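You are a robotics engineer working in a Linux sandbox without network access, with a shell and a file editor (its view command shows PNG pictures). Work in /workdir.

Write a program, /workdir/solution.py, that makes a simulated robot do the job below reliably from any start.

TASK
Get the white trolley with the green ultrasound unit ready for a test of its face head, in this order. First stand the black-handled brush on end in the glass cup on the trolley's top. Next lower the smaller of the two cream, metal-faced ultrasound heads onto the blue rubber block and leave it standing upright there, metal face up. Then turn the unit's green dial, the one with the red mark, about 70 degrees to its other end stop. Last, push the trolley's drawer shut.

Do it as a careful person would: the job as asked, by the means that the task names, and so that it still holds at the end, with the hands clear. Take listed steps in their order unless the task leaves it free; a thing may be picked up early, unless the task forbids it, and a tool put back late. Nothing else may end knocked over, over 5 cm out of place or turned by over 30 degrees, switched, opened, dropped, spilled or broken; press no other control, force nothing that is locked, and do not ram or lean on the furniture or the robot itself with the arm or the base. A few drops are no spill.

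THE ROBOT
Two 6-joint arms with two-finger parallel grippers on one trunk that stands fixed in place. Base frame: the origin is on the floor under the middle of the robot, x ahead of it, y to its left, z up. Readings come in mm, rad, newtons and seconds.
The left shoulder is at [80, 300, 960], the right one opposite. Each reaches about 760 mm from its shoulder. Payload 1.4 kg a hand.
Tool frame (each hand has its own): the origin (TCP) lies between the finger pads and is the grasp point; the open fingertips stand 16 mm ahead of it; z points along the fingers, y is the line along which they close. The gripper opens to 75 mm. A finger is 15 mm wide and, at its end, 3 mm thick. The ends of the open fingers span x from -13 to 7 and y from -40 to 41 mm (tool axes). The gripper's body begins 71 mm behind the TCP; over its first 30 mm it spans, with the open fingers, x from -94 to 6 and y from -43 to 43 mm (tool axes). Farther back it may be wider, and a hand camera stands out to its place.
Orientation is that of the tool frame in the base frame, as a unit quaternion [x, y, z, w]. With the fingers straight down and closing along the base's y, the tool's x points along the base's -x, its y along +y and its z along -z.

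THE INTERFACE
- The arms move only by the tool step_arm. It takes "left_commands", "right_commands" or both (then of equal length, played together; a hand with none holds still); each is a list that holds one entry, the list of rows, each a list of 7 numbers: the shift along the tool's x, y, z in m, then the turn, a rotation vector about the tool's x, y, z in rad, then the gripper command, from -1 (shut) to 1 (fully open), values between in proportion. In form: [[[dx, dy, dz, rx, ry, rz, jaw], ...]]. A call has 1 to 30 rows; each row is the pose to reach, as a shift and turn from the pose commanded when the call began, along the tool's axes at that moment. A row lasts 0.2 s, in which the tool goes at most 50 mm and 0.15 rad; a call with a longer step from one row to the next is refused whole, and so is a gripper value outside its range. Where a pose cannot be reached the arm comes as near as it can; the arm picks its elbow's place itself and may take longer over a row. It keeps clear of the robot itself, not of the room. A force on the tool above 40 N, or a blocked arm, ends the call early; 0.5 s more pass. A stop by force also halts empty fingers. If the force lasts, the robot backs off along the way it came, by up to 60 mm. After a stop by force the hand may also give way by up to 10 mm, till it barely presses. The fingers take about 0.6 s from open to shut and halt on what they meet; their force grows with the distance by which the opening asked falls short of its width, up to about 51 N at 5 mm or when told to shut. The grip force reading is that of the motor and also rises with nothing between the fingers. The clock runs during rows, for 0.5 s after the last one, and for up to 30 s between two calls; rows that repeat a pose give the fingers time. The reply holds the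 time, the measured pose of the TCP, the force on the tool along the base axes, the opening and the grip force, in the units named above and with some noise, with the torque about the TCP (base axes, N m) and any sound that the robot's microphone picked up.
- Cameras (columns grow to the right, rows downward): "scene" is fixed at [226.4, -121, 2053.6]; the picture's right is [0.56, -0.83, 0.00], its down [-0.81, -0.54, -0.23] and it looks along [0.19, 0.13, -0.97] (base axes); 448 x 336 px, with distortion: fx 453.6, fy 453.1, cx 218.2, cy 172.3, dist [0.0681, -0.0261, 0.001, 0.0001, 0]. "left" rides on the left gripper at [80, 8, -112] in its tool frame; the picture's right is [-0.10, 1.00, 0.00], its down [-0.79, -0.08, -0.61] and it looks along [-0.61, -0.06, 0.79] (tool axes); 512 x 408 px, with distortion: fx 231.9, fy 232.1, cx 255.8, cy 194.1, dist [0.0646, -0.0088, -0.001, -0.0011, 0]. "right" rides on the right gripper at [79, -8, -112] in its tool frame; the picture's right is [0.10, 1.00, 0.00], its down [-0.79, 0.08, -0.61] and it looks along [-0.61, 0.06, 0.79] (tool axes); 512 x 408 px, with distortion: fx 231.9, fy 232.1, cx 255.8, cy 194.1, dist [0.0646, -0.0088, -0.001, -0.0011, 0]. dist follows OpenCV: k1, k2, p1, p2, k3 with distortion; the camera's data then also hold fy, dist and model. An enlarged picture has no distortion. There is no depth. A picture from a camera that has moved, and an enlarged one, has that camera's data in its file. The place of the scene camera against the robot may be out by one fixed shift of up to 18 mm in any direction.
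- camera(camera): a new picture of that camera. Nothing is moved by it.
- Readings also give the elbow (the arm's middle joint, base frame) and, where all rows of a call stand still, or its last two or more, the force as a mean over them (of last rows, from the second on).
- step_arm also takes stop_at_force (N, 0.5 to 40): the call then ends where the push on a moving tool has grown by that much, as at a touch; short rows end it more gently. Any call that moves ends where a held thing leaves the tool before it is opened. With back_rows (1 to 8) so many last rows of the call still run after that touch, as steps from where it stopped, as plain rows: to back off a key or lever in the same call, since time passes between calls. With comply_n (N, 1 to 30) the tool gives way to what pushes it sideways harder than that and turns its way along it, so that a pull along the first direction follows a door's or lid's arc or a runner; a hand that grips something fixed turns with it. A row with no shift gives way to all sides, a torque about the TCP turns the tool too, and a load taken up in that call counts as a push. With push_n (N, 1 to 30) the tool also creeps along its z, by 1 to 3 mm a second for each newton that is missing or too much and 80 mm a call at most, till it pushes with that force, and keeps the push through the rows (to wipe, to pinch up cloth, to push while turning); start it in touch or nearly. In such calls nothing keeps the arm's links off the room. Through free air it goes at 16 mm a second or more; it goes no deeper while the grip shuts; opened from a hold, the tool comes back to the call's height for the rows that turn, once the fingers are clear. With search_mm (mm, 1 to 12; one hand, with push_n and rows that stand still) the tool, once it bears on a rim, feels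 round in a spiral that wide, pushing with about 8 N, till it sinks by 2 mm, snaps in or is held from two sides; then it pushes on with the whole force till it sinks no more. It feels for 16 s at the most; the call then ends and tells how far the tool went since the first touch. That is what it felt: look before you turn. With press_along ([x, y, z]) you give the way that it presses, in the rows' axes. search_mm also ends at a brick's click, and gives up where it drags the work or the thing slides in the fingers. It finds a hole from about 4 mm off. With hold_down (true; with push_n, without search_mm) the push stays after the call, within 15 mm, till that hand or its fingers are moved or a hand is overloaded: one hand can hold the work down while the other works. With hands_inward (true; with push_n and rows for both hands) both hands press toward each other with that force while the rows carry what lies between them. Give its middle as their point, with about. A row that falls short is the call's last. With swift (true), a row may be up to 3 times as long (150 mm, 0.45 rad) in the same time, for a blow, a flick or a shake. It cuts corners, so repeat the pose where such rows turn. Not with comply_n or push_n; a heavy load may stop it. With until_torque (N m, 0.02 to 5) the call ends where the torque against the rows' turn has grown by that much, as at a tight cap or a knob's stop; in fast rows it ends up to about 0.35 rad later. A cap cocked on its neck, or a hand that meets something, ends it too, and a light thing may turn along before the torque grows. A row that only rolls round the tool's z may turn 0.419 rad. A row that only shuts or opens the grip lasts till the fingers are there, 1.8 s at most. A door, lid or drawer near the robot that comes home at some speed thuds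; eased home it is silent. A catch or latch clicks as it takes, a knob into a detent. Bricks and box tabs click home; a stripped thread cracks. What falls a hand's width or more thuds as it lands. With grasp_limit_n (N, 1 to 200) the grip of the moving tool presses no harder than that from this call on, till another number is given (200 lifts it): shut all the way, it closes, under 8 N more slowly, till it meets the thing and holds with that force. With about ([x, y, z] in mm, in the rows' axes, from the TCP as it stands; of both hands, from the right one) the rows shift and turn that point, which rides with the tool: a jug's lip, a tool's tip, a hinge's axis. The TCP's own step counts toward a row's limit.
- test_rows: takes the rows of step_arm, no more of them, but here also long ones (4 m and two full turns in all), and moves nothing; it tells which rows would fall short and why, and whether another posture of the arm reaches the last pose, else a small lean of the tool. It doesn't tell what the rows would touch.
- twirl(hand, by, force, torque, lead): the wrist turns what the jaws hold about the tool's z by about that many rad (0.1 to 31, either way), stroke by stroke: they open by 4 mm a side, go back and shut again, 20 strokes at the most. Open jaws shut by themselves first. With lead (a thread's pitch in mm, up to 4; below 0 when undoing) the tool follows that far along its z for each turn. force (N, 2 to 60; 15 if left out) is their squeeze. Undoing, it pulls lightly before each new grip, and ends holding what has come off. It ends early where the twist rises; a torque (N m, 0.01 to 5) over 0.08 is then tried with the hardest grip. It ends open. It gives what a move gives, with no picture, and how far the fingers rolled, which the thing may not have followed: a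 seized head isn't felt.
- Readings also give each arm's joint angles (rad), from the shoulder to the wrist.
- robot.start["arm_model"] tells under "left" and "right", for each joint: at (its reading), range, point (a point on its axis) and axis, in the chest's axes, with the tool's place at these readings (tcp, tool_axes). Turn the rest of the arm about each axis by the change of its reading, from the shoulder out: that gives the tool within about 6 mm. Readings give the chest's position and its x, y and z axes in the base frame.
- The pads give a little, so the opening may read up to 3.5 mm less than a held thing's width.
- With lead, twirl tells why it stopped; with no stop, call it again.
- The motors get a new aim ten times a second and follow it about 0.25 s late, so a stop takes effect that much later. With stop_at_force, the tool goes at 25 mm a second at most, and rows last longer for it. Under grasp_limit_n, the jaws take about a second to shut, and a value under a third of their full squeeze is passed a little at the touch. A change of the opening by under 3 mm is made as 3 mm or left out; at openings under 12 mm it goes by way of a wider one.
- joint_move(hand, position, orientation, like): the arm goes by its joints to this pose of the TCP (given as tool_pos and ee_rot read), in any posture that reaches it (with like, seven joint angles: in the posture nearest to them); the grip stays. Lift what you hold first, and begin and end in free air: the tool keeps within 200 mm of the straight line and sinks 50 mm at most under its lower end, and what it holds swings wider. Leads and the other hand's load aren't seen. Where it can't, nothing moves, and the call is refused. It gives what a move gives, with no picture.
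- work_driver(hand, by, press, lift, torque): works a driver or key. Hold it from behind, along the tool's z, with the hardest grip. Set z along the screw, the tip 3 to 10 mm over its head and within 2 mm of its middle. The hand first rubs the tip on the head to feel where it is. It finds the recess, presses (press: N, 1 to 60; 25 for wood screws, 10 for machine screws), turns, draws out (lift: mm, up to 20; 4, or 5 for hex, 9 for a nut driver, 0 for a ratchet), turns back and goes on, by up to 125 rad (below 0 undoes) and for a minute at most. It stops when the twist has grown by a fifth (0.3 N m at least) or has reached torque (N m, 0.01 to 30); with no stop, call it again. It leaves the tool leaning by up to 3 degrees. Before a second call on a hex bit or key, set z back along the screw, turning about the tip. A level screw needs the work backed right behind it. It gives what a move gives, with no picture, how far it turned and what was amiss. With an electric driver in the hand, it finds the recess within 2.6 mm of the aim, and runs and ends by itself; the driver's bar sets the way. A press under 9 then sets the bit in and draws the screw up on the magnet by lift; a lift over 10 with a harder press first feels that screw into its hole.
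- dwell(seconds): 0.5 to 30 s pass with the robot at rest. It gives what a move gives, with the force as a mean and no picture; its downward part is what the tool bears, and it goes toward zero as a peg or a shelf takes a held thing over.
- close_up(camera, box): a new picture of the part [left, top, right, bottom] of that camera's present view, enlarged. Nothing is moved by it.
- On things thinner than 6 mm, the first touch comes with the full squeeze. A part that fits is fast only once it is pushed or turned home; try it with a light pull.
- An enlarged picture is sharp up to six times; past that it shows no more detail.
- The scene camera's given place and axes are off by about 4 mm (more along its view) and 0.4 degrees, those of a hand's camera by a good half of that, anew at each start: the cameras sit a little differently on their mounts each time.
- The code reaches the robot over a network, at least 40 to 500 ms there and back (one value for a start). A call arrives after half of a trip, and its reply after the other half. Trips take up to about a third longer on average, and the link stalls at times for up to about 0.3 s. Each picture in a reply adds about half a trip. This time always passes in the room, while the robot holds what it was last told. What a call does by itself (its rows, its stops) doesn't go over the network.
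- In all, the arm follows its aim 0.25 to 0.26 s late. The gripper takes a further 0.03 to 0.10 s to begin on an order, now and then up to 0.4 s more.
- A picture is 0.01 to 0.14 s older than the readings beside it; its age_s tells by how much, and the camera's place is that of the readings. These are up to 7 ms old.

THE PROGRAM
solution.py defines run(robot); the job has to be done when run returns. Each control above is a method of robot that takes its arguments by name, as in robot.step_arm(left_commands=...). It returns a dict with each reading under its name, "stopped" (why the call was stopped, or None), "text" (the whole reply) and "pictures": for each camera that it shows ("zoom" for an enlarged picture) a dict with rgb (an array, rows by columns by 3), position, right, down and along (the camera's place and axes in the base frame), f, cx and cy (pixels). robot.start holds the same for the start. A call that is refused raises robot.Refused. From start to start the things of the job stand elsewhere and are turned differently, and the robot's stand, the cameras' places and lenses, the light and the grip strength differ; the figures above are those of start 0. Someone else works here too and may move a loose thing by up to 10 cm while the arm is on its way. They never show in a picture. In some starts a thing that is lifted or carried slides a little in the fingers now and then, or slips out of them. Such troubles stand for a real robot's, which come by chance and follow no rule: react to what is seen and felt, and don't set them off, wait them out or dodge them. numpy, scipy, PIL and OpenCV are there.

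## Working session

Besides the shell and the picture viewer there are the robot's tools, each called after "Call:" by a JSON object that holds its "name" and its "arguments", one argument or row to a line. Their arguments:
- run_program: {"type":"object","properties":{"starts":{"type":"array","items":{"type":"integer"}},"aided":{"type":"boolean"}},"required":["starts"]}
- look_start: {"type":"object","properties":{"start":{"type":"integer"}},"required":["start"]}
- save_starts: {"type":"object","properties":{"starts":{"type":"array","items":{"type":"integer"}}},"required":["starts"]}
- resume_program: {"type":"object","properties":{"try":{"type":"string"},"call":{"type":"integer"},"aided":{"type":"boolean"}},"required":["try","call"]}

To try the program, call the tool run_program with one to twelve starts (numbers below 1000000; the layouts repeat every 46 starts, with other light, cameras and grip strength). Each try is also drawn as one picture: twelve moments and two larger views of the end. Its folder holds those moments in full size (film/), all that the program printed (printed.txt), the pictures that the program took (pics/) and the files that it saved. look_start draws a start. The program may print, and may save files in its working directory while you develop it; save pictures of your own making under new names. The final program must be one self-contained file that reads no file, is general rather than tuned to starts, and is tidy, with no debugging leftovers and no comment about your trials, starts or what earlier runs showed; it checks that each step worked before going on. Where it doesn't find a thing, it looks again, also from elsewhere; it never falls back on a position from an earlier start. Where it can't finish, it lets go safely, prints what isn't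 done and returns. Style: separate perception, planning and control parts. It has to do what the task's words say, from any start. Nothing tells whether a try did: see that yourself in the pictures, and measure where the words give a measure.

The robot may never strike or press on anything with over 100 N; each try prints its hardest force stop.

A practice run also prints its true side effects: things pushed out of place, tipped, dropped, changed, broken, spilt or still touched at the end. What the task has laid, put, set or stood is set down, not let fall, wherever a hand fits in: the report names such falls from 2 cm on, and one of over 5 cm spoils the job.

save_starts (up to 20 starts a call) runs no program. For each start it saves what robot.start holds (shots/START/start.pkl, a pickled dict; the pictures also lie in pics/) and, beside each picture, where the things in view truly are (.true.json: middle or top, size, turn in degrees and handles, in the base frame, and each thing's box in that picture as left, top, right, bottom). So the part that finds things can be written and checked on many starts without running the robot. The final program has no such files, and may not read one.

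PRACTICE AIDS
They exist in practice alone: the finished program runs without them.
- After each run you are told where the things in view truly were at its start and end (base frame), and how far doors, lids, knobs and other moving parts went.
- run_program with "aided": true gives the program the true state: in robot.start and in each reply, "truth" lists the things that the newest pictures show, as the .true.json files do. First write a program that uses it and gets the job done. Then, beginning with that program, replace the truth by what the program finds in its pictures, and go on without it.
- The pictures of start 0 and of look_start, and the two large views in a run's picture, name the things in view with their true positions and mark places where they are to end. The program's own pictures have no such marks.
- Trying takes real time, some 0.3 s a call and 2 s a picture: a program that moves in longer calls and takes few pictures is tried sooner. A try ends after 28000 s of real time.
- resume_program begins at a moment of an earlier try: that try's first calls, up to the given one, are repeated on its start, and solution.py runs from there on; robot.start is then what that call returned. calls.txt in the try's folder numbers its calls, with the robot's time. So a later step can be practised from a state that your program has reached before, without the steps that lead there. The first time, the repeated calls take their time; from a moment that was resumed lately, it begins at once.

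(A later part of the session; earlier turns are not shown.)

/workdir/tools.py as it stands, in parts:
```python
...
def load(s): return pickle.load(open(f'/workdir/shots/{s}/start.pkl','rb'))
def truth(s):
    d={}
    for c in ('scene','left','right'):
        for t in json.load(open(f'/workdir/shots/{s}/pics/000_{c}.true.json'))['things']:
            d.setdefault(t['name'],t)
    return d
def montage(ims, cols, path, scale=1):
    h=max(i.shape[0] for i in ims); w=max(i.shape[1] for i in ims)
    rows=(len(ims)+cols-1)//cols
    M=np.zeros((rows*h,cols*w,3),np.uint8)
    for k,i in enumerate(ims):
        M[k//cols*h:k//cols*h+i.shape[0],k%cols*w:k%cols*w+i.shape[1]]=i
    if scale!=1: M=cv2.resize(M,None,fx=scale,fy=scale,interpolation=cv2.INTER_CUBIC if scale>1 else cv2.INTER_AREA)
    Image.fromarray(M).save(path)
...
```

View /workdir/tmp/a.png

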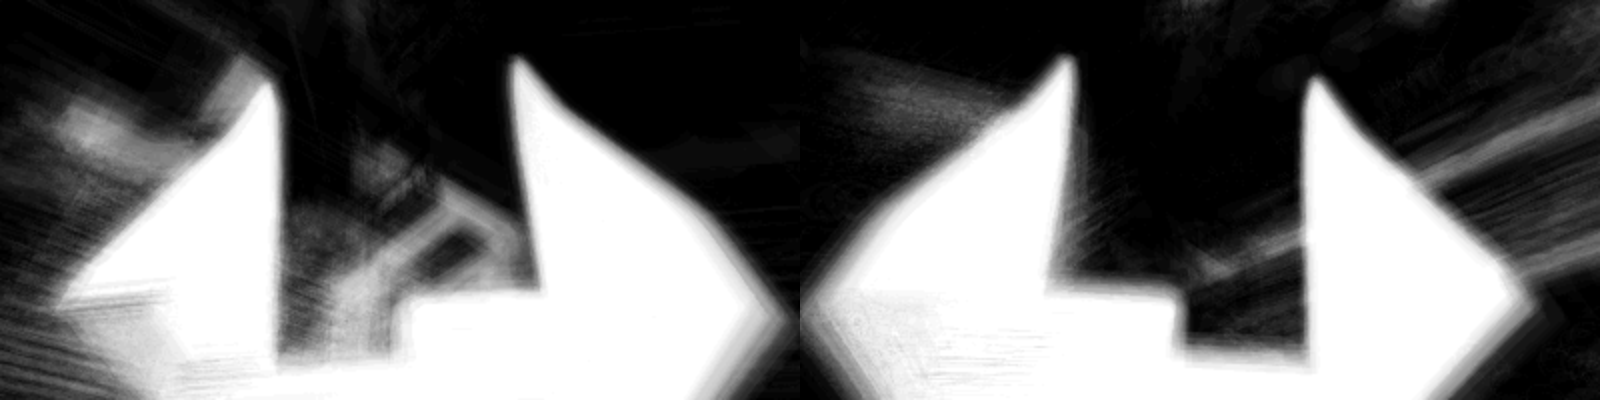

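```bash
cd /workdir; ls; wc -l *.py; cat kin.py plan0.py tools.py
```

```text
ba0.py
cams.pkl
explore1.py
fits.pkl
fits2.pkl
kin.py
pics
plan0.py
runs
shots
solution.py
start0
stitched.pkl
t1.py
t2.py
t3.py
t4.py
t5.py
tmp
tools.py
vis0.py
   41 ba0.py
   41 explore1.py
   69 kin.py
   33 plan0.py
  144 solution.py
   20 t1.py
   45 t2.py
   30 t3.py
   21 t4.py
   16 t5.py
   38 tools.py
  132 vis0.py
  630 total
import numpy as np
from scipy.spatial.transform import Rotation as Rot

def pose(R, p):
    T = np.eye(4); T[:3, :3] = R; T[:3, 3] = p
    return T
def inv(T):
    return pose(T[:3, :3].T, -T[:3, :3].T @ T[:3, 3])
def unit(v):
    v = np.asarray(v, float); return v / np.linalg.norm(v, axis=-1, keepdims=True)
def rot(axis, a):
    return Rot.from_rotvec(np.asarray(axis, float) * a).as_matrix()
def rots(k, a):
    a = np.asarray(a, float); c, s = np.cos(a), np.sin(a)
    R = np.zeros(a.shape + (3, 3)); i, j = (k + 1) % 3, (k + 2) % 3
    R[..., k, k] = 1; R[..., i, i] = c; R[..., j, j] = c; R[..., i, j] = -s; R[..., j, i] = s
    return R
class Arm:
    # q: yaw about +z, three pitches about +y, wrist swing about link x, roll about tool z
    OFF, L1, L2, E2, L3, TX, TZ = 20., 264., 245., 60., 74.2, 43.8, 166.1
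    def __init__(self, side):
        self.side = side
        s = 1 if side == 'left' else -1
        self.base = np.array([60., 300. * s, 960.])
        self.sign = np.array([-s, 1, 1, 1, -s, -s], float)
        self.zero = np.array([0, 0, 0, 0, np.pi / 2, 0])
        r = np.array([[-2.58309, 3.01942], [-1.53589, 2.05949], [0.03491, 3.05433], [-1.53589, 1.53589], [0.03491, 3.10669], [-2.05949, 2.05949]])
        r = (r - self.zero[:, None]) * self.sign[:, None]
        self.lo, self.hi = r.min(1), r.max(1)
    def q_of(self, reading):
        a = np.array(reading[self.side + '_joint angles'], float)[[0, 1, 3, 4, 5, 6]]
        return (a - self.zero) * self.sign
    def frames(self, q):
        q = np.asarray(q, float); q = np.moveaxis(q, -1, 0)
        R0 = rots(2, q[0]); p1 = self.base + R0[..., 0] * self.OFF
        R1 = R0 @ rots(1, q[1]); p2 = p1 + R1[..., 2] * self.L1
        R2 = R1 @ rots(1, q[2]); p3 = p2 + R2[..., 2] * self.L2 - R2[..., 0] * self.E2
        R3 = R2 @ rots(1, q[3]); p4 = p3 + R3[..., 2] * self.L3
        R4 = R3 @ rots(0, q[4]); R5 = R4 @ rots(2, q[5])
        p5 = p4 + R5[..., 2] * self.TZ + R5[..., 0] * self.TX
        return [(R1, p1), (R2, p2), (R3, p3), (R4, p4), (R5, p5)]
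    def fk(self, q):
        R, p = self.frames(q)[-1]
        T = np.zeros(R.shape[:-2] + (4, 4)); T[..., :3, :3] = R; T[..., :3, 3] = p; T[..., 3, 3] = 1
        return T
    def ik(self, T):
        """joint angles and the margin (rad) to the nearest limit; negative where out of reach"""
        R, p = T[..., :3, :3], T[..., :3, 3]
        w = p - R[..., 2] * self.TZ - R[..., 0] * self.TX - self.base
        q0 = np.arctan2(w[..., 1], w[..., 0])
        M = np.swapaxes(rots(2, q0), -1, -2) @ R
        pitch = np.arctan2(M[..., 0, 2], M[..., 2, 2]) % (2 * np.pi)
        q4 = -np.arcsin(np.clip(M[..., 1, 2], -1, 1))
        q5 = np.arctan2(M[..., 1, 0], M[..., 1, 1])
        r = np.hypot(w[..., 0], w[..., 1]) - self.OFF - self.L3 * np.sin(pitch)
        h = w[..., 2] - self.L3 * np.cos(pitch)
        l2 = np.hypot(self.L2, self.E2); bend = np.arctan2(self.E2, self.L2)
        c = (r * r + h * h - self.L1 ** 2 - l2 ** 2) / (2 * self.L1 * l2)
        e = np.arccos(np.clip(c, -1, 1))
        q1 = np.arctan2(r, h) - np.arctan2(l2 * np.sin(e), self.L1 + l2 * np.cos(e))
        q2 = e + bend
        q = np.stack([q0, q1, q2, pitch - q1 - q2, q4, q5], -1)
        m = np.minimum(q - self.lo, self.hi - q).min(-1)
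        return q, np.where(c > 1, np.minimum(m, 1 - c), np.minimum(m, e))
def tool_of(reading, side):
    return pose(Rot.from_quat(reading[side + '_ee_rot']).as_matrix(), reading[side + '_tool_pos'])
def tool_pose(p, z, xhint):
    z = unit(z); x = np.asarray(xhint, float); x = unit(x - z * (x @ z))
    return pose(np.stack([x, np.cross(z, x), z], 1), p)
def _chain(a, b, n, r):
    return [(*p, r) for p in np.linspace(a, b, n)]
LINK_SPHERES = [
    _chain((0, 0, 60), (0, 0, 264), 5, 40),
    _chain((0, 0, 0), (-55, 0, 55), 2, 42) + _chain((-60, 0, 90), (-60, 0, 245), 6, 37),
    _chain((0, 0, 30), (-60, 0, 45), 3, 27) + _chain((-45, 0, 72), (-65, 0, 72), 2, 37),
    _chain((0, 0, -5), (0, 0, 65), 4, 32),
]
def hand_spheres(w):
    s = [(88, 0, -122, 22)] + _chain((0, 0, -122), (60, 0, -122), 4, 9)
    s += [(x, y, -86, 17) for x in (-8, -32, -56, -80) for y in (-28, 0, 28)]
    for k in (-1, 1):
        for z, t, xs in ((14, 4, (-6, -1, 4)), (7, 6, (-10, -3, 3)), (-2, 9, (-14, 1)), (-14, 12, (-20, 0)), (-28, 16, (-28, -2)), (-44, 20, (-42, -22, -3)), (-62, 24, (-80, -55, -30, -5))):
            s += [(x, k * (w + t) / 2, z, t / 2) for x in xs]
    return np.array(s, float)
BOXES = np.array([
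    [-280, 280, -15, 380, 600, 765], [-160, 250, 59, 321, 765, 1032], [10, 230, 215, 260, 1032, 1192], [-150, -20, 212, 280, 1032, 1175],
    [-301, -280, -21, 385, 600, 825], [280, 301, -21, 385, 600, 825], [-276, 276, -122, -15, 637, 744], [-16, 16, -139, -122, 692, 724],
    [157, 183, 39, 59, 840, 866], [-268, -202, 263, 329, 765, 827], [-2000, 2000, 440, 500, 0, 3000],
    [-280, -180, 46, 146, 765, 801], [-285, -175, 160, 250, 765, 855], [-270, -70, -20, 46, 765, 903]], float)
def clearance(arm, q, w, F):
    fr = arm.frames(q); P = []; r = []
    for (R, p), s in zip(fr, LINK_SPHERES + [hand_spheres(w)]):
        s = np.array(s, float); P.append(p[..., None, :] + s[:, :3] @ np.swapaxes(R, -1, -2)); r.append(s[:, 3])
    nl = sum(len(x) for x in r[:2]); cam = P[4][..., :1, :]
    P = np.concatenate(P, -2); r = np.concatenate(r)
    own = (np.linalg.norm(P[..., :nl, :] - cam, axis=-1) - r[:nl] - 24).min(-1) + 15
    bar = (np.linalg.norm(np.maximum(np.abs(P[..., 5:, :] - [50, 0, 830]) - [125, 430, 50], 0), axis=-1) - r[5:]).min(-1)
    P = (P - F[:3, 3]) @ F[:3, :3]
    c, h = (BOXES[:, ::2] + BOXES[:, 1::2]) / 2, (BOXES[:, 1::2] - BOXES[:, ::2]) / 2
    d = np.abs(P[..., None, :] - c) - h
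    d = np.linalg.norm(np.maximum(d, 0), axis=-1) + np.minimum(d.max(-1), 0) - r[:, None]
    return np.minimum(np.minimum(d.min((-1, -2)), own), bar)
import pickle, json, numpy as np, cv2
from PIL import Image
def load(s): return pickle.load(open(f'/workdir/shots/{s}/start.pkl','rb'))
def truth(s):
    d={}
    for c in ('scene','left','right'):
        for t in json.load(open(f'/workdir/shots/{s}/pics/000_{c}.true.json'))['things']:
            d.setdefault(t['name'],t)
    return d
def montage(ims, cols, path, scale=1):
    h=max(i.shape[0] for i in ims); w=max(i.shape[1] for i in ims)
    rows=(len(ims)+cols-1)//cols
    M=np.zeros((rows*h,cols*w,3),np.uint8)
    for k,i in enumerate(ims):
        M[k//cols*h:k//cols*h+i.shape[0],k%cols*w:k%cols*w+i.shape[1]]=i
    if scale!=1: M=cv2.resize(M,None,fx=scale,fy=scale,interpolation=cv2.INTER_CUBIC if scale>1 else cv2.INTER_AREA)
    Image.fromarray(M).save(path)
def frame(s):
    t=truth(s%46)['white trolley drawer']
    ax=np.array(t['axis'],float); v=-ax/np.linalg.norm(ax); u=np.array([v[1],-v[0],0])
    o=np.array(t['centre'],float); o[2]=0
    if abs(v[0])>0.1:
        # exact: layouts lie on a 50 mm grid in the trolley's axes
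        base=np.array([505.0,-60.6,0]); d=o-base
        o=base+u*round(d@u/50)*50+v*round(d@v/50)*50
    T=np.eye(4); T[:3,0]=u; T[:3,1]=v; T[:3,3]=o
    return T
def loc(T,p): return (np.array(p,float)-T[:3,3])@T[:3,:3]
def stitch(pics, k=3.5):
    p0=pics[0]; f=p0['f']; W,H=int(448*k),int(336*k)
    out=np.zeros((H,W,3),np.float32); wt=np.zeros((H,W),np.float32)
    F=np.median([p['f'] for p in pics])*k/3.75; cx,cy=W/2,H/2
    for p in pics:
        s=F/p['f']; A=np.array([[s,0,cx-s*p['cx']],[0,s,cy-s*p['cy']]])
        out+=cv2.warpAffine(p['rgb'].astype(np.float32),A,(W,H),flags=cv2.INTER_LINEAR)
        wt+=cv2.warpAffine(np.ones(p['rgb'].shape[:2],np.float32),A,(W,H),flags=cv2.INTER_LINEAR)
    q=dict(p0); q.update(rgb=(out/np.maximum(wt,1e-3)[...,None]).clip(0,255).astype(np.uint8),f=F,cx=cx,cy=cy)
    return q
```

```bash
cd /workdir; cat vis0.py explore1.py t3.py t5.py
```

```text
import numpy as np, cv2
from kin import *
class Picture:
    def __init__(self, p):
        self.rgb = p['rgb']; self.f = p['f']; self.c = np.array([p['cx'], p['cy']])
        self.given = pose(Rot.from_matrix(np.stack([p['right'], p['down'], p['along']], 1)).as_matrix(), p['position'])
        l = np.log(cv2.GaussianBlur(self.rgb.astype(np.float32), (0, 0), 0.7) + 12)
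        self.feat = np.dstack([l.mean(2), l[..., 1] - (l[..., 0] + l[..., 2]) / 2, l[..., 2] - l[..., 0], np.zeros(l.shape[:2], np.float32)])
    def project(self, C, P):
        d = (P - C[:3, 3]) @ C[:3, :3]
        return d[..., :2] / np.maximum(d[..., 2:], 1.) * self.f + self.c
    def sample(self, uv):
        sh = uv.shape[:-1]; uv = uv.reshape(-1, 2).astype(np.float32); n = len(uv)
        uv = np.concatenate([uv, np.zeros((-n % 512, 2), np.float32)]).reshape(-1, 512, 2)
        return cv2.remap(self.feat, uv, None, cv2.INTER_LINEAR, borderValue=(0, 0, 0, 1)).reshape(-1, 4)[:n].reshape(sh + (4,))
    def hide(self, C, hulls):
        m = np.zeros(self.rgb.shape[:2], np.uint8)
        for h in hulls:
            cv2.fillConvexPoly(m, cv2.convexHull(np.clip(self.project(C, np.array(h, float)), -3000, 3000).astype(np.int32)), 1)
        self.feat[..., 3] = np.maximum(self.feat[..., 3], cv2.dilate(m, np.ones((7, 7))))
def hand_hulls(w):
    H = [[(x, y, z) for x in (-94, 8) for y in (-46, 46) for z in (-74, -100)]]
    for k in (-1, 1):
        H.append([(x, k * (w / 2 + t), z) for x, t, z in ((6, 0, 16), (6, 3, 16), (-8, 0, 16), (-8, 3, 16), (7, 0, -72), (7, 26, -68), (-90, 0, -62), (-90, 26, -62), (6, 20, -45))])
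    return H
def box_outline(box, r, eye, step):
    lo, hi = np.array(box[::2], float) + r, np.array(box[1::2], float) - r
    out = []
    for k in range(3):
        i, j = (k + 1) % 3, (k + 2) % 3
        n = int((hi[k] - lo[k]) / step)
        if n < 1: continue
        for si in (-1, 1):
            for sj in (-1, 1):
                c = np.array([hi[i] if si > 0 else lo[i], hi[j] if sj > 0 else lo[j]])
                e = eye[[i, j]] - c; d = np.hypot(*e)
                for turn in (-1, 1):
                    a = np.arctan2(e[1], e[0]) + turn * np.arccos(min(r / d, 1))
                    m = np.array([np.cos(a), np.sin(a)])
                    if m[0] * si >= 0 and m[1] * sj > 0:
                        S = np.zeros((n, 3, 3)); S[:, 0, k] = lo[k] + (np.arange(n) + .5) * (hi[k] - lo[k]) / n
                        S[:, 0, [i, j]] = c + r * m; S[:, 1, k] = 1; S[:, 2, [i, j]] = m
                        out.append(S)
    return np.concatenate(out) if out else np.zeros((0, 3, 3))
def blocked(P, eye, boxes):
    B = np.array(boxes, float); d = (eye - P)[:, None]; d = np.where(np.abs(d) < 1e-9, 1e-9, d)
    t0, t1 = (B[:, ::2] - P[:, None]) / d, (B[:, 1::2] - P[:, None]) / d
    a, b = np.minimum(t0, t1).max(-1), np.maximum(t0, t1).min(-1)
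    return ((a < b) & (b > 0) & (a < 1)).any(1)
PARTS = dict(unit=[-160, 250, 61, 321, 780, 1030], panel=[-145, 235, 59, 61, 816, 901], screen=[23, 218, 230, 231, 1081, 1181], top=[-277, 277, -15, 379, 748, 765],
             drawer=[-276, 276, -121.5, -109.5, 637.5, 743.5], railL=[-298, -283, 0, 364, 798, 822], railR=[283, 298, 0, 364, 798, 822])
RAD = dict(unit=10, panel=0, screen=0, top=1, drawer=1, railL=1, railR=1)
CON = dict(unit=(0, 8, 0), panel=(1.0, -5, 0), screen=(-0.8, 0, 0), top=(3, 0, 0), drawer=(3, 0, 0), railL=(3, 0, 0), railR=(3, 0, 0))
def landmarks(eye, names, step=8, parts=PARTS, rad=RAD):
    S, W, I = [], [], []
    occ = [np.array(parts[k]) + [5, -5] * 3 for k in ('unit', 'top', 'drawer', 'railL', 'railR')] + [[15, 226, 233, 255, 1072, 1190]]
    for n in names:
        s = box_outline(parts[n], rad[n], eye, step)
        if n == 'top': s = s[s[:, 0, 1] < 0]; s = s[np.abs(s[:, 1, 0]) > 0]
        if n == 'drawer': s = s[s[:, 0, 2] > 700]
        s = s[~blocked(s[:, 0], eye, occ)]
        S.append(s); W.append(np.tile(CON[n], (len(s), 1))); I += [n] * len(s)
    return np.concatenate(S), np.concatenate(W), np.array(I)
def normals(pic, C, S):
    uv = pic.project(C, S[:, 0]); t = pic.project(C, S[:, 0] + S[:, 1]) - uv; o = pic.project(C, S[:, 0] + S[:, 2]) - uv
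    n = np.stack([t[:, 1], -t[:, 0]], 1); n /= np.linalg.norm(n, axis=1, keepdims=True) + 1e-9
    return uv, n * np.sign((n * o).sum(1, keepdims=True)), np.linalg.norm(t, axis=1)
def search(pic, uv, n, W, reach):
    k = np.arange(-reach - 3, reach + 4); t = np.stack([-n[:, 1], n[:, 0]], 1)
    F = np.mean([pic.sample(uv[:, None] + k[:, None] * n[:, None] + j * t[:, None]) for j in (-1.5, 0, 1.5)], 0)
    g = (F[..., :3] * W[:, None]).sum(-1)
    r = (g[:, :-4] + g[:, 1:-3] - g[:, 3:-1] - g[:, 4:]) / 2
    hid = F[..., 3]; r[(hid[:, :-4] + hid[:, 2:-2] + hid[:, 4:]) > 0.01] = np.nan
    mid = r[:, 1:-1]; peak = (mid >= r[:, :-2]) & (mid > r[:, 2:])
    s = np.where(peak, np.minimum(mid, 0.8 + 0.1 * mid) * np.exp(-0.5 * (k[3:-3] / reach) ** 2), 0)
    i = s.argmax(1); j = np.arange(len(i)); a, b, c = r[j, i], r[j, i + 1], r[j, i + 2]
    ok = s[j, i] > 0
    with np.errstate(all='ignore'):
        off = np.where(ok, i - reach + 0.5 * (a - c) / (a - 2 * b + c), 0)
    return off, np.where(ok, np.clip((b - 0.2) / 0.4, 0, 1), 0), ~np.isnan(r[:, reach + 1])
def nudge(C, x):
    return pose(Rot.from_rotvec(x[:3]).as_matrix() @ C[:3, :3], C[:3, 3] + x[3:])
def jac(pic, C, P, n):
    d = (P - C[:3, 3]) @ C[:3, :3]; z = d[:, 2:]
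    g = pic.f / z * np.c_[n, -(n * d[:, :2]).sum(1, keepdims=True) / z] @ C[:3, :3].T
    return np.c_[np.cross(g, P - C[:3, 3]), -g]
def fit_camera(pic, C0, sig, names, reaches=(40, 28, 20, 14, 9, 6, 4, 3), **kw):
    x = np.zeros(6); H0 = np.diag(1 / np.array(sig) ** 2)
    for reach in reaches:
        C = nudge(C0, x); S, W, I = landmarks(C[:3, 3], names, **kw)
        uv, n, sc = normals(pic, C, S)
        keep = ((S[:, 0] - C[:3, 3]) @ C[:3, 2] > 30) & (np.abs(uv - 230) < 330).all(1) & (sc > 1e-3)
        S, W, I, uv, n, sc = S[keep], W[keep], I[keep], uv[keep], n[keep], sc[keep]
        off, w, seen = search(pic, uv, n, W, reach)
        w = w * np.minimum(sc * 8 / 6, 1)
        J = jac(pic, C, S[:, 0], n); d = np.zeros(6)
        for s in np.geomspace(reach / 2, max(reach / 6, 0.6), 6):
            ww = w / (1 + ((off - J @ d) / s) ** 2) ** 2 / (1.2 + s) ** 2
            H = J.T @ (J * ww[:, None]); d = np.linalg.solve(H + H0, J.T @ (ww * off) - H0 @ x)
        x += d
    e = off - J @ d; good = (w > 0.1) & (np.abs(e) < 1.2)
    return nudge(C0, x), H, dict(S=S, I=I, e=e, w=w, good=good, seen=seen, n=n, uv=uv + n * off[:, None])

def coarse_turn(pic, C, names, span=0.17):
    S, W, I = landmarks(C[:3, 3], names, step=12)
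    uv, n, sc = normals(pic, C, S)
    keep = ((S[:, 0] - C[:3, 3]) @ C[:3, 2] > 30) & (np.abs(uv - 230) < 330).all(1) & (sc > 1e-3)
    S, W, uv, n, sc = S[keep], W[keep], uv[keep], n[keep], sc[keep]
    g = np.arange(-span, span + 1e-6, 0.017); X = np.stack(np.meshgrid(g, g, g), -1).reshape(-1, 3); X = X[np.linalg.norm(X, axis=1) <= span]
    d = (S[:, 0] - C[:3, 3]) @ (Rot.from_rotvec(X).as_matrix() @ C[:3, :3]).astype(np.float32)
    uv = d[..., :2] / np.maximum(d[..., 2:], 1) * pic.f + pic.c
    a, b = pic.sample(uv - 3.5 * n), pic.sample(uv + 3.5 * n)
    r = np.clip(((a - b)[..., :3] * W).sum(-1) - 0.15, -0.15, 0.6) * (a[..., 3] + b[..., 3] < 0.01)
    s = r @ np.minimum(sc * 12 / 6, 1.5)
    return nudge(C, np.r_[X[s.argmax()], 0, 0, 0])
def cone_outline(p0, p1, r0, r1, eye, step):
    p0, p1 = np.array(p0, float), np.array(p1, float); h = np.linalg.norm(p1 - p0); a = (p1 - p0) / h
    e = eye - p0; x = unit(e - a * (e @ a) + 1e-9); y = np.cross(a, x); k = (r0 - r1) / h
    edge = np.arccos(np.clip((r0 - k * (e @ a)) / (e @ x), -1, 1))
    out = []
    for p, r, n in ((p0, r0, -a), (p1, r1, a)):
        m = max(int(2 * np.pi * r / step), 8); t = (np.arange(m) + .5) / m * 2 * np.pi - np.pi
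        t = t[(np.abs(t) < edge) != ((eye - p) @ n > 0)][:, None]
        d = np.cos(t) * x + np.sin(t) * y; P = p + r * d; T = np.cross(a, d)
        O = unit(np.cross(T, eye - P)); O *= np.sign((O * (P - (p0 + p1) / 2)).sum(1, keepdims=True))
        out.append(np.stack([P, T, O], 1))
    if 0 < edge < np.pi:
        m = max(int(h / step), 1); s = ((np.arange(m) + .5) / m)[:, None]
        for t in (edge, -edge):
            d = np.cos(t) * x + np.sin(t) * y; q0, q1 = p0 + r0 * d, p1 + r1 * d
            out.append(np.stack(np.broadcast_arrays(q0 + s * (q1 - q0), unit(q1 - q0), unit(d + k * a)), 1))
    return np.concatenate(out)
import pickle
def run(robot):
    rng=np.random.default_rng(1)
    t={x['name']:x for x in robot.start['truth']}['white trolley drawer']
    v=-unit(t['axis']); F=pose(np.stack([[v[1],-v[0],0],v,[0,0,1]],1),[t['centre'][0],t['centre'][1],0])
    rec=[('start',robot.start)]
    last=robot.start
    for side in (['left','right'] if abs(v[0])>.1 else ['left']):
        arm=Arm(side); cmd=tool_of(last,side); qc=arm.ik(cmd)[0]
        p=robot.start['pictures'][side]
        mount=inv(tool_of(robot.start,side))@pose(np.stack([p['right'],p['down'],p['along']],1),p['position'])
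        def go(qs):
            nonlocal cmd,qc,last
            path=[qc]
            for q in qs:
                n=int(np.abs(q-path[-1]).sum()/0.11)+1
                path+=list(np.linspace(path[-1],q,n+1)[1:])
            path=path[1:]+[path[-1]]*2
            for i in range(0,len(path),30):
                T=arm.fk(np.array(path[i:i+30])); D=inv(cmd)@T
                rows=[[*map(float,d[:3,3]/1000),*map(float,Rot.from_matrix(d[:3,:3]).as_rotvec()),1.0] for d in D]
                last=robot.step_arm(**{side+'_commands':[rows]}); cmd=T[-1]
                if last['stopped']: print('STOP',last['stopped'])
            qc=path[-1]
        up=cmd.copy(); up[2,3]+=130; up[0,3]-=80; home=arm.ik(up)[0]
        go([home])
        n=0
        for _ in range(200000):
            tgt=np.array([rng.uniform(-200,170),rng.uniform(20,60),rng.uniform(790,860)])
            d=unit([rng.uniform(-1,1),rng.uniform(-1,-.25),rng.uniform(0,1.6)])
            C=F@tool_pose(tgt+d*rng.uniform(200,420),-d,rng.normal(size=3))
            q,m=arm.ik(C@inv(mount))
            if m<0.15 or np.abs(q-qc).max()>1.8 or (side=='left' and q[0]<-1.0): continue
            if clearance(arm,np.linspace(qc,q,25),75,F).min()<45: continue
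            if np.linalg.norm(arm.fk(q)[:3,3]-last[('right' if side=='left' else 'left')+'_tool_pos'])<300: continue
            go([q]); r=robot.camera(camera=side)
            z=robot.close_up(camera=side,box=[0,0,512,408])
            rec.append((side,dict(qc=qc,move=last,cam=r,zoom=z))); n+=1
            if n>=22: break
        if clearance(arm,np.linspace(qc,home,25),75,F).min()>30: go([home])
    pickle.dump(rec,open('rec.pkl','wb'))
from tools import *; from kin import *
from scipy.optimize import least_squares
import sys
np.set_printoptions(precision=2,suppress=True,linewidth=200)
fits=pickle.load(open('fits2.pkl','rb'))
def grav(arm,q):
    fr=arm.frames(q); coms=[(fr[0],(0,0,130),1.2),(fr[1],(-55,0,130),0.9),(fr[2],(-30,0,55),0.45),(fr[3],(0,0,10),0.4),(fr[4],(-40,0,-85),0.7)]
    ax=[np.array([0,0,1.]),fr[0][0][:,1],fr[1][0][:,1],fr[2][0][:,1],fr[3][0][:,0],fr[4][0][:,2]]; pt=[arm.base,fr[0][1],fr[1][1],fr[2][1],fr[3][1],fr[3][1]]
    return np.array([sum(ax[j]@np.cross((p+R@c-pt[j])/1000,[0,0,-9.81*m]) for (R,p),c,m in coms[max(j-1,0):]) for j in range(6)])
for s,side in ((0,'left'),(0,'right'),(2,'left'),(2,'right'),(19,'left')):
    arm=Arm(side); F=frame(s); D=[v for k,v in fits.items() if k[0]==s and v[0]==side]
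    qc=np.array([d[1] for d in D]); dirn=np.sign(np.diff(qc,axis=0,prepend=qc[:1]))
    data=[]
    for d,dr in zip(D,dirn):
        if d[6]<0.55: continue
        T=tool_of(d[2],side); q=arm.ik(T)[0]; data.append((q,inv(T)@d[3],d[4],np.linalg.cholesky(d[5]+1e-9*np.eye(6)).T,grav(arm,q),dr))
    for name,use in (('tool',[1,0,0,0,0]),('offs',[0,1,0,0,0]),('tool+offs',[1,1,0,0,0]),('+flex',[1,1,1,0,0]),('+lash',[1,1,1,1,0]),('+gsign',[1,1,1,0,1])):
        sg=np.r_[np.array([.1]*3+[10]*3) if use[0] else [.005]*3+[2.5]*3,[.05 if use[1] else 1e-6]*6,[.02 if use[2] else 1e-6]*6,[.01 if use[3] else 1e-6]*6,[.01 if use[4] else 1e-6]*6]
        def res(y,raw=False):
            x=y*sg; r=[]; E=pose(Rot.from_rotvec(x[:3]).as_matrix(),x[3:6])
            for q,M,C,L,g,dr in data:
                P=inv(F)@arm.fk(q+x[6:12]+x[12:18]*g+x[18:24]*dr+x[24:30]*np.tanh(g/0.1))@E@M
                e=np.r_[Rot.from_matrix(P[:3,:3]@C[:3,:3].T).as_rotvec(),P[:3,3]-C[:3,3]]
                r.append(e if raw else L@e)
            return np.array(r) if raw else np.r_[np.concatenate(r),y]
        o=least_squares(res,np.zeros(30)); x=o.x*sg; e=res(o.x,True)
        print(s,side,name,len(data),'chi',round(np.sqrt(np.mean(o.fun[:-30]**2)),2),'rot',np.degrees(e[:,:3].std(0)),'pos',e[:,3:].std(0))
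        if name in('tool','+flex'): print('     tool',np.degrees(x[:3]),x[3:6],'off',np.degrees(x[6:12]),'flex',np.degrees(x[12:18]))
        if name=='+lash': print('     lash',np.degrees(x[18:24]))
        if name=='+gsign': print('     gs',np.degrees(x[24:30]))
from tools import *; from kin import *
exec(open('plan0.py').read())
np.set_printoptions(precision=2,suppress=True,linewidth=200)
BOXES=BOXES[[0,1,2,3,4,5,6,7,9,10,11]]
BOXES=np.r_[BOXES,[[-215,-165,-15,35,765,903]]]
for s,side in ((0,'right'),(2,'right'),(18,'right'),(15,'left'),(19,'left')):
    arm=Arm(side); F=frame(s); print('---',s,side)
    for phi in (-60,-50,-40,-30,-15,0,15,30,40,50,60,70):
        psi=np.radians(np.arange(0,360,5)); 
        R=rots(1,psi)@np.array([[0,1,0],[0,0,1],[1,0,0]],float)@rots(1,np.radians(phi))
        low=max(np.cos(np.radians(phi))*16-np.sin(np.radians(phi))*x for x in (-8,6))
        T=np.zeros((72,4,4)); T[:,3,3]=1; T[:,:3,:3]=R
        tip=np.array([-1,0,11.]); 
        T[:,:3,3]=np.array([170,47,853])-R@tip
        q,m=arm.ik(F@T); c=clearance(arm,q,36,F)
        print('%4d'%phi,''.join('#' if (a>0.03 and b>2) else ('c' if a>0.03 else ('r' if a>-0.08 and b>2 else '.')) for a,b in zip(m,c)))
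```

View /workdir/start0/pics/000_scene.png

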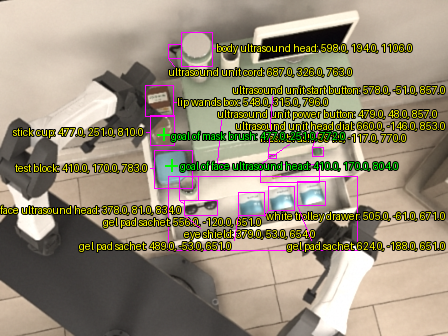

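```bash
cd /workdir; ls tmp runs runs/007_start0 runs/005_start0; python -c "
from tools import *
import pprint
for k,t in truth(0).items(): print(t)
"
```

```text
runs:
002_start1
005_start0
005_start15
005_start24
006_start14
006_start15
006_start18
006_start2
006_start24
006_start44
007_start0
007_start19
007_start2

runs/005_start0:
calls.txt
film
film.png
pics
printed.txt
rec.pkl
solution.py

runs/007_start0:
calls.txt
film
film.png
pics
printed.txt
rec.pkl
solution.py

tmp:
a.png
b.png
st14.png
st15.png
st18.png
st2.png
st24.png
st44.png
{'name': 'mask brush', 'centre': [591.0, -117.0, 770.0], 'size': [175.0, 17.0, 11.0], 'yaw': 139.0, 'tilt': 0, 'foot_top_z': [765.0, 776.0], 'box': [260, 164, 319, 182]}
{'name': 'stick cup', 'centre': [477.0, 251.0, 810.0], 'size': [64.0, 62.0, 90.0], 'yaw': -135.0, 'tilt': 0, 'foot_top_z': [765.0, 855.0], 'box': [150, 115, 174, 145]}
{'name': 'face ultrasound head', 'centre': [378.0, 81.0, 834.0], 'size': [50.0, 49.0, 138.0], 'yaw': -135.0, 'tilt': 0, 'foot_top_z': [765.0, 903.0], 'box': [179, 176, 198, 200]}
{'name': 'test block', 'centre': [410.0, 170.0, 783.0], 'size': [100.0, 100.0, 36.0], 'yaw': -135.0, 'tilt': 0, 'foot_top_z': [765.0, 801.0], 'box': [154, 150, 192, 188]}
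{'name': 'ultrasound unit head dial', 'centre': [660.0, -146.0, 853.0], 'handles': [[659.0, -147.0, 853.0]], 'moves': 'turns', 'axis': [0.71, 0.71, 0.0], 'pivot': [667.0, -139.0, 853.0], 'now': 0.0, 'shut_open': [0.0, 70.0], 'box': [312, 147, 323, 156]}
{'name': 'white trolley drawer', 'centre': [505.0, -61.0, 671.0], 'handles': [[408.0, -158.0, 708.0]], 'moves': 'slides', 'axis': [-0.71, -0.71, 0.0], 'now': 100.0, 'shut_open': [0.0, 270.0], 'box': [168, 176, 357, 250]}
{'name': 'lip wands box', 'centre': [548.0, 315.0, 796.0], 'size': [66.0, 66.0, 62.0], 'yaw': -45.0, 'tilt': 0, 'foot_top_z': [765.0, 827.0], 'box': [145, 85, 173, 116]}
{'name': 'ultrasound unit power button', 'centre': [479.0, 48.0, 857.0], 'handles': [[477.0, 46.0, 857.0]], 'moves': 'slides', 'axis': [0.71, 0.71, 0.0], 'now': -0.0, 'shut_open': [0.0, 2.0], 'box': [217, 163, 226, 167]}
{'name': 'ultrasound unit start button', 'centre': [578.0, -51.0, 857.0], 'handles': [[576.0, -53.0, 857.0]], 'moves': 'slides', 'axis': [0.71, 0.71, 0.0], 'now': -0.0, 'shut_open': [0.0, 2.0], 'box': [268, 154, 276, 158]}
{'name': 'eye shield', 'centre': [426.0, 103.0, 654.0], 'size': [107.0, 36.0, 14.0], 'yaw': -49.0, 'tilt': 0, 'foot_top_z': [647.0, 661.0]}
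{'name': 'ultrasound unit cord', 'centre': [687.0, 326.0, 763.0], 'corners': [[695.0, 207.0, 965.0], [703.0, 349.0, 703.0], [647.0, 326.0, 941.0], [695.0, 207.0, 965.0]], 'top_z': 998.0, 'box': [168, 44, 181, 58]}
{'name': 'body ultrasound head', 'centre': [598.0, 194.0, 1106.0], 'size': [68.0, 66.0, 138.0], 'yaw': -135.0, 'tilt': 0, 'foot_top_z': [1037.0, 1175.0], 'box': [181, 32, 212, 66]}
{'name': 'gel pad sachet', 'centre': [556.0, -120.0, 651.0], 'size': [75.0, 110.0, 7.0], 'yaw': -42.0, 'tilt': 0, 'foot_top_z': [647.0, 654.0], 'box': [268, 186, 294, 210]}
```

```bash
cd /workdir; python -c "
from tools import *
rec=pickle.load(open('runs/007_start0/rec.pkl','rb'))
ims=[r[1]['zoom']['pictures']['zoom']['rgb'] for r in rec[1:]]
montage([ims[i] for i in (0,2,4,6,8,10,24,26,28)],3,'tmp/a.png')
"; ls runs/005_start0/pics
```

```text
000_left.json
000_left.png
000_right.json
000_right.png
000_scene.json
000_scene.png
001_zoom.json
001_zoom.png
002_zoom.json
002_zoom.png
003_zoom.json
003_zoom.png
004_zoom.json
004_zoom.png
005_zoom.json
005_zoom.png
006_zoom.json
006_zoom.png
007_zoom.json
007_zoom.png
008_zoom.json
008_zoom.png
009_zoom.json
009_zoom.png
010_zoom.json
010_zoom.png
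011_zoom.json
011_zoom.png
```

View /workdir/tmp/a.png

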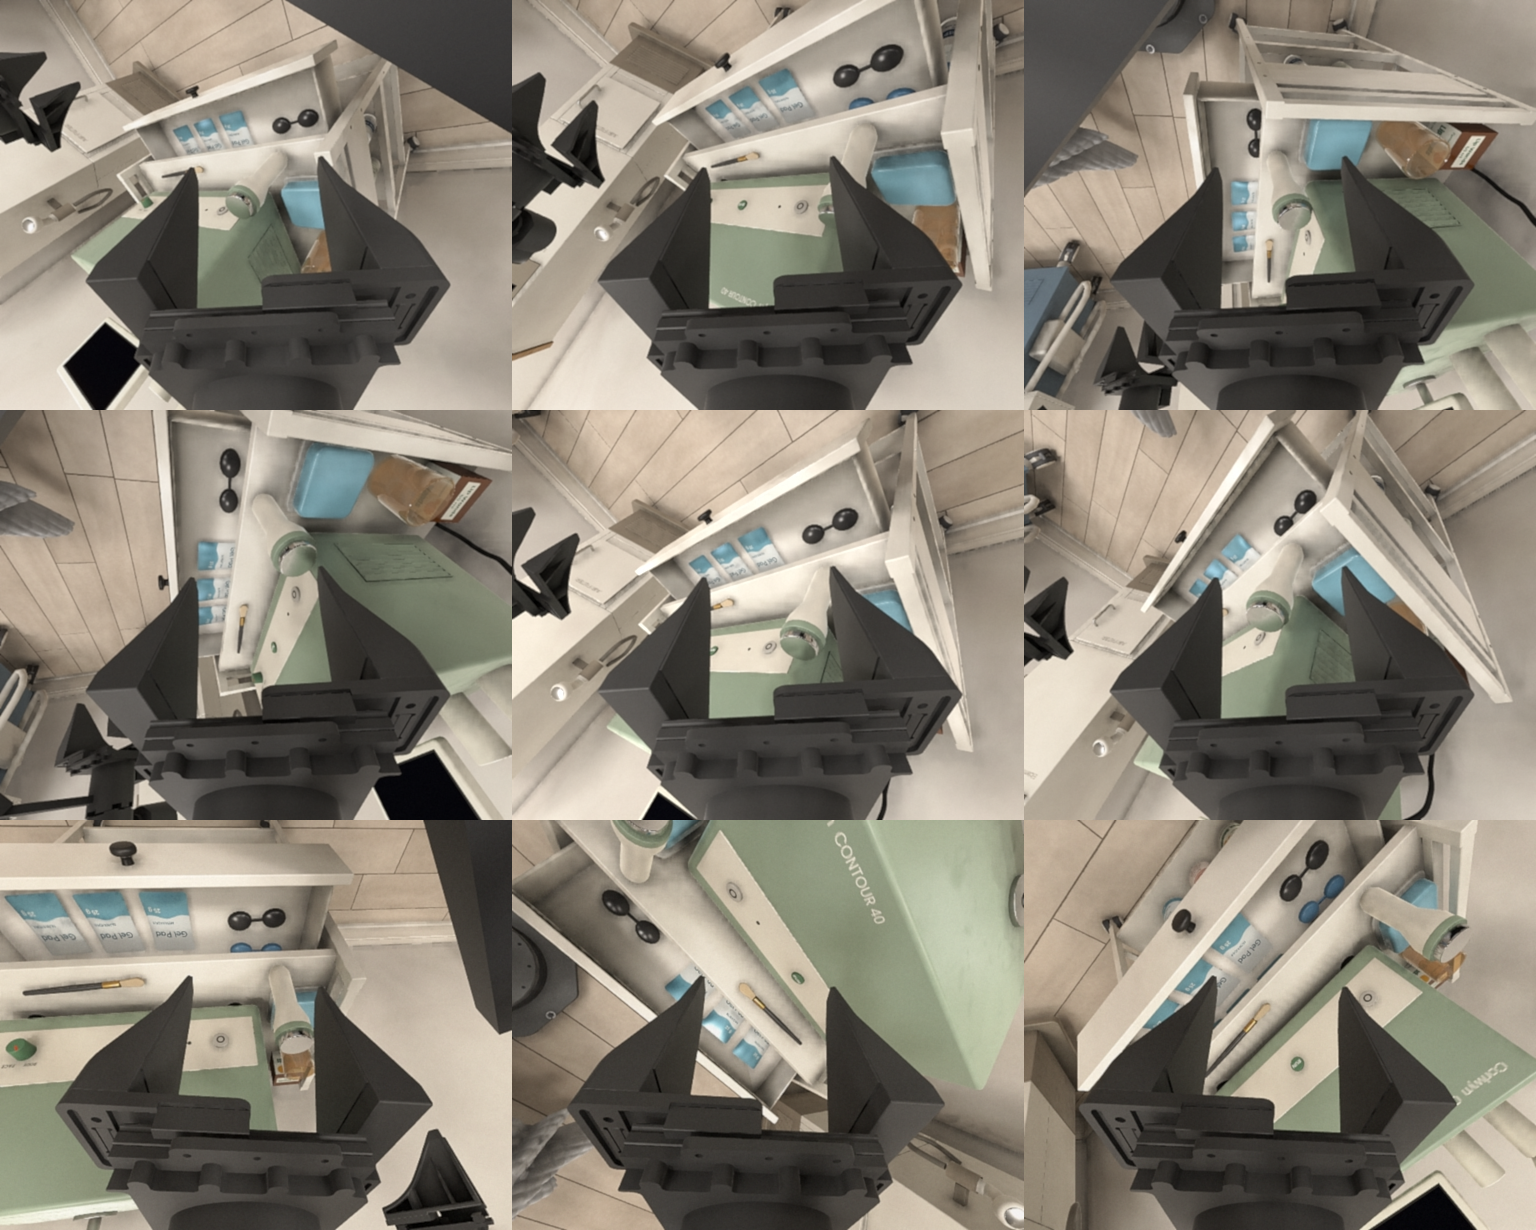

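```bash
cd /workdir; python -c "
from tools import *
ims=[]
for s in (0,15,24):
    import glob
    for f in sorted(glob.glob(f'runs/005_start{s}/pics/*zoom.png')): ims.append(np.array(Image.open(f).convert('RGB')))
print(len(ims))
montage(ims[:12],4,'tmp/a.png',0.8)
montage(ims[12:28],4,'tmp/b.png',0.8)
"
```

```text
33
```

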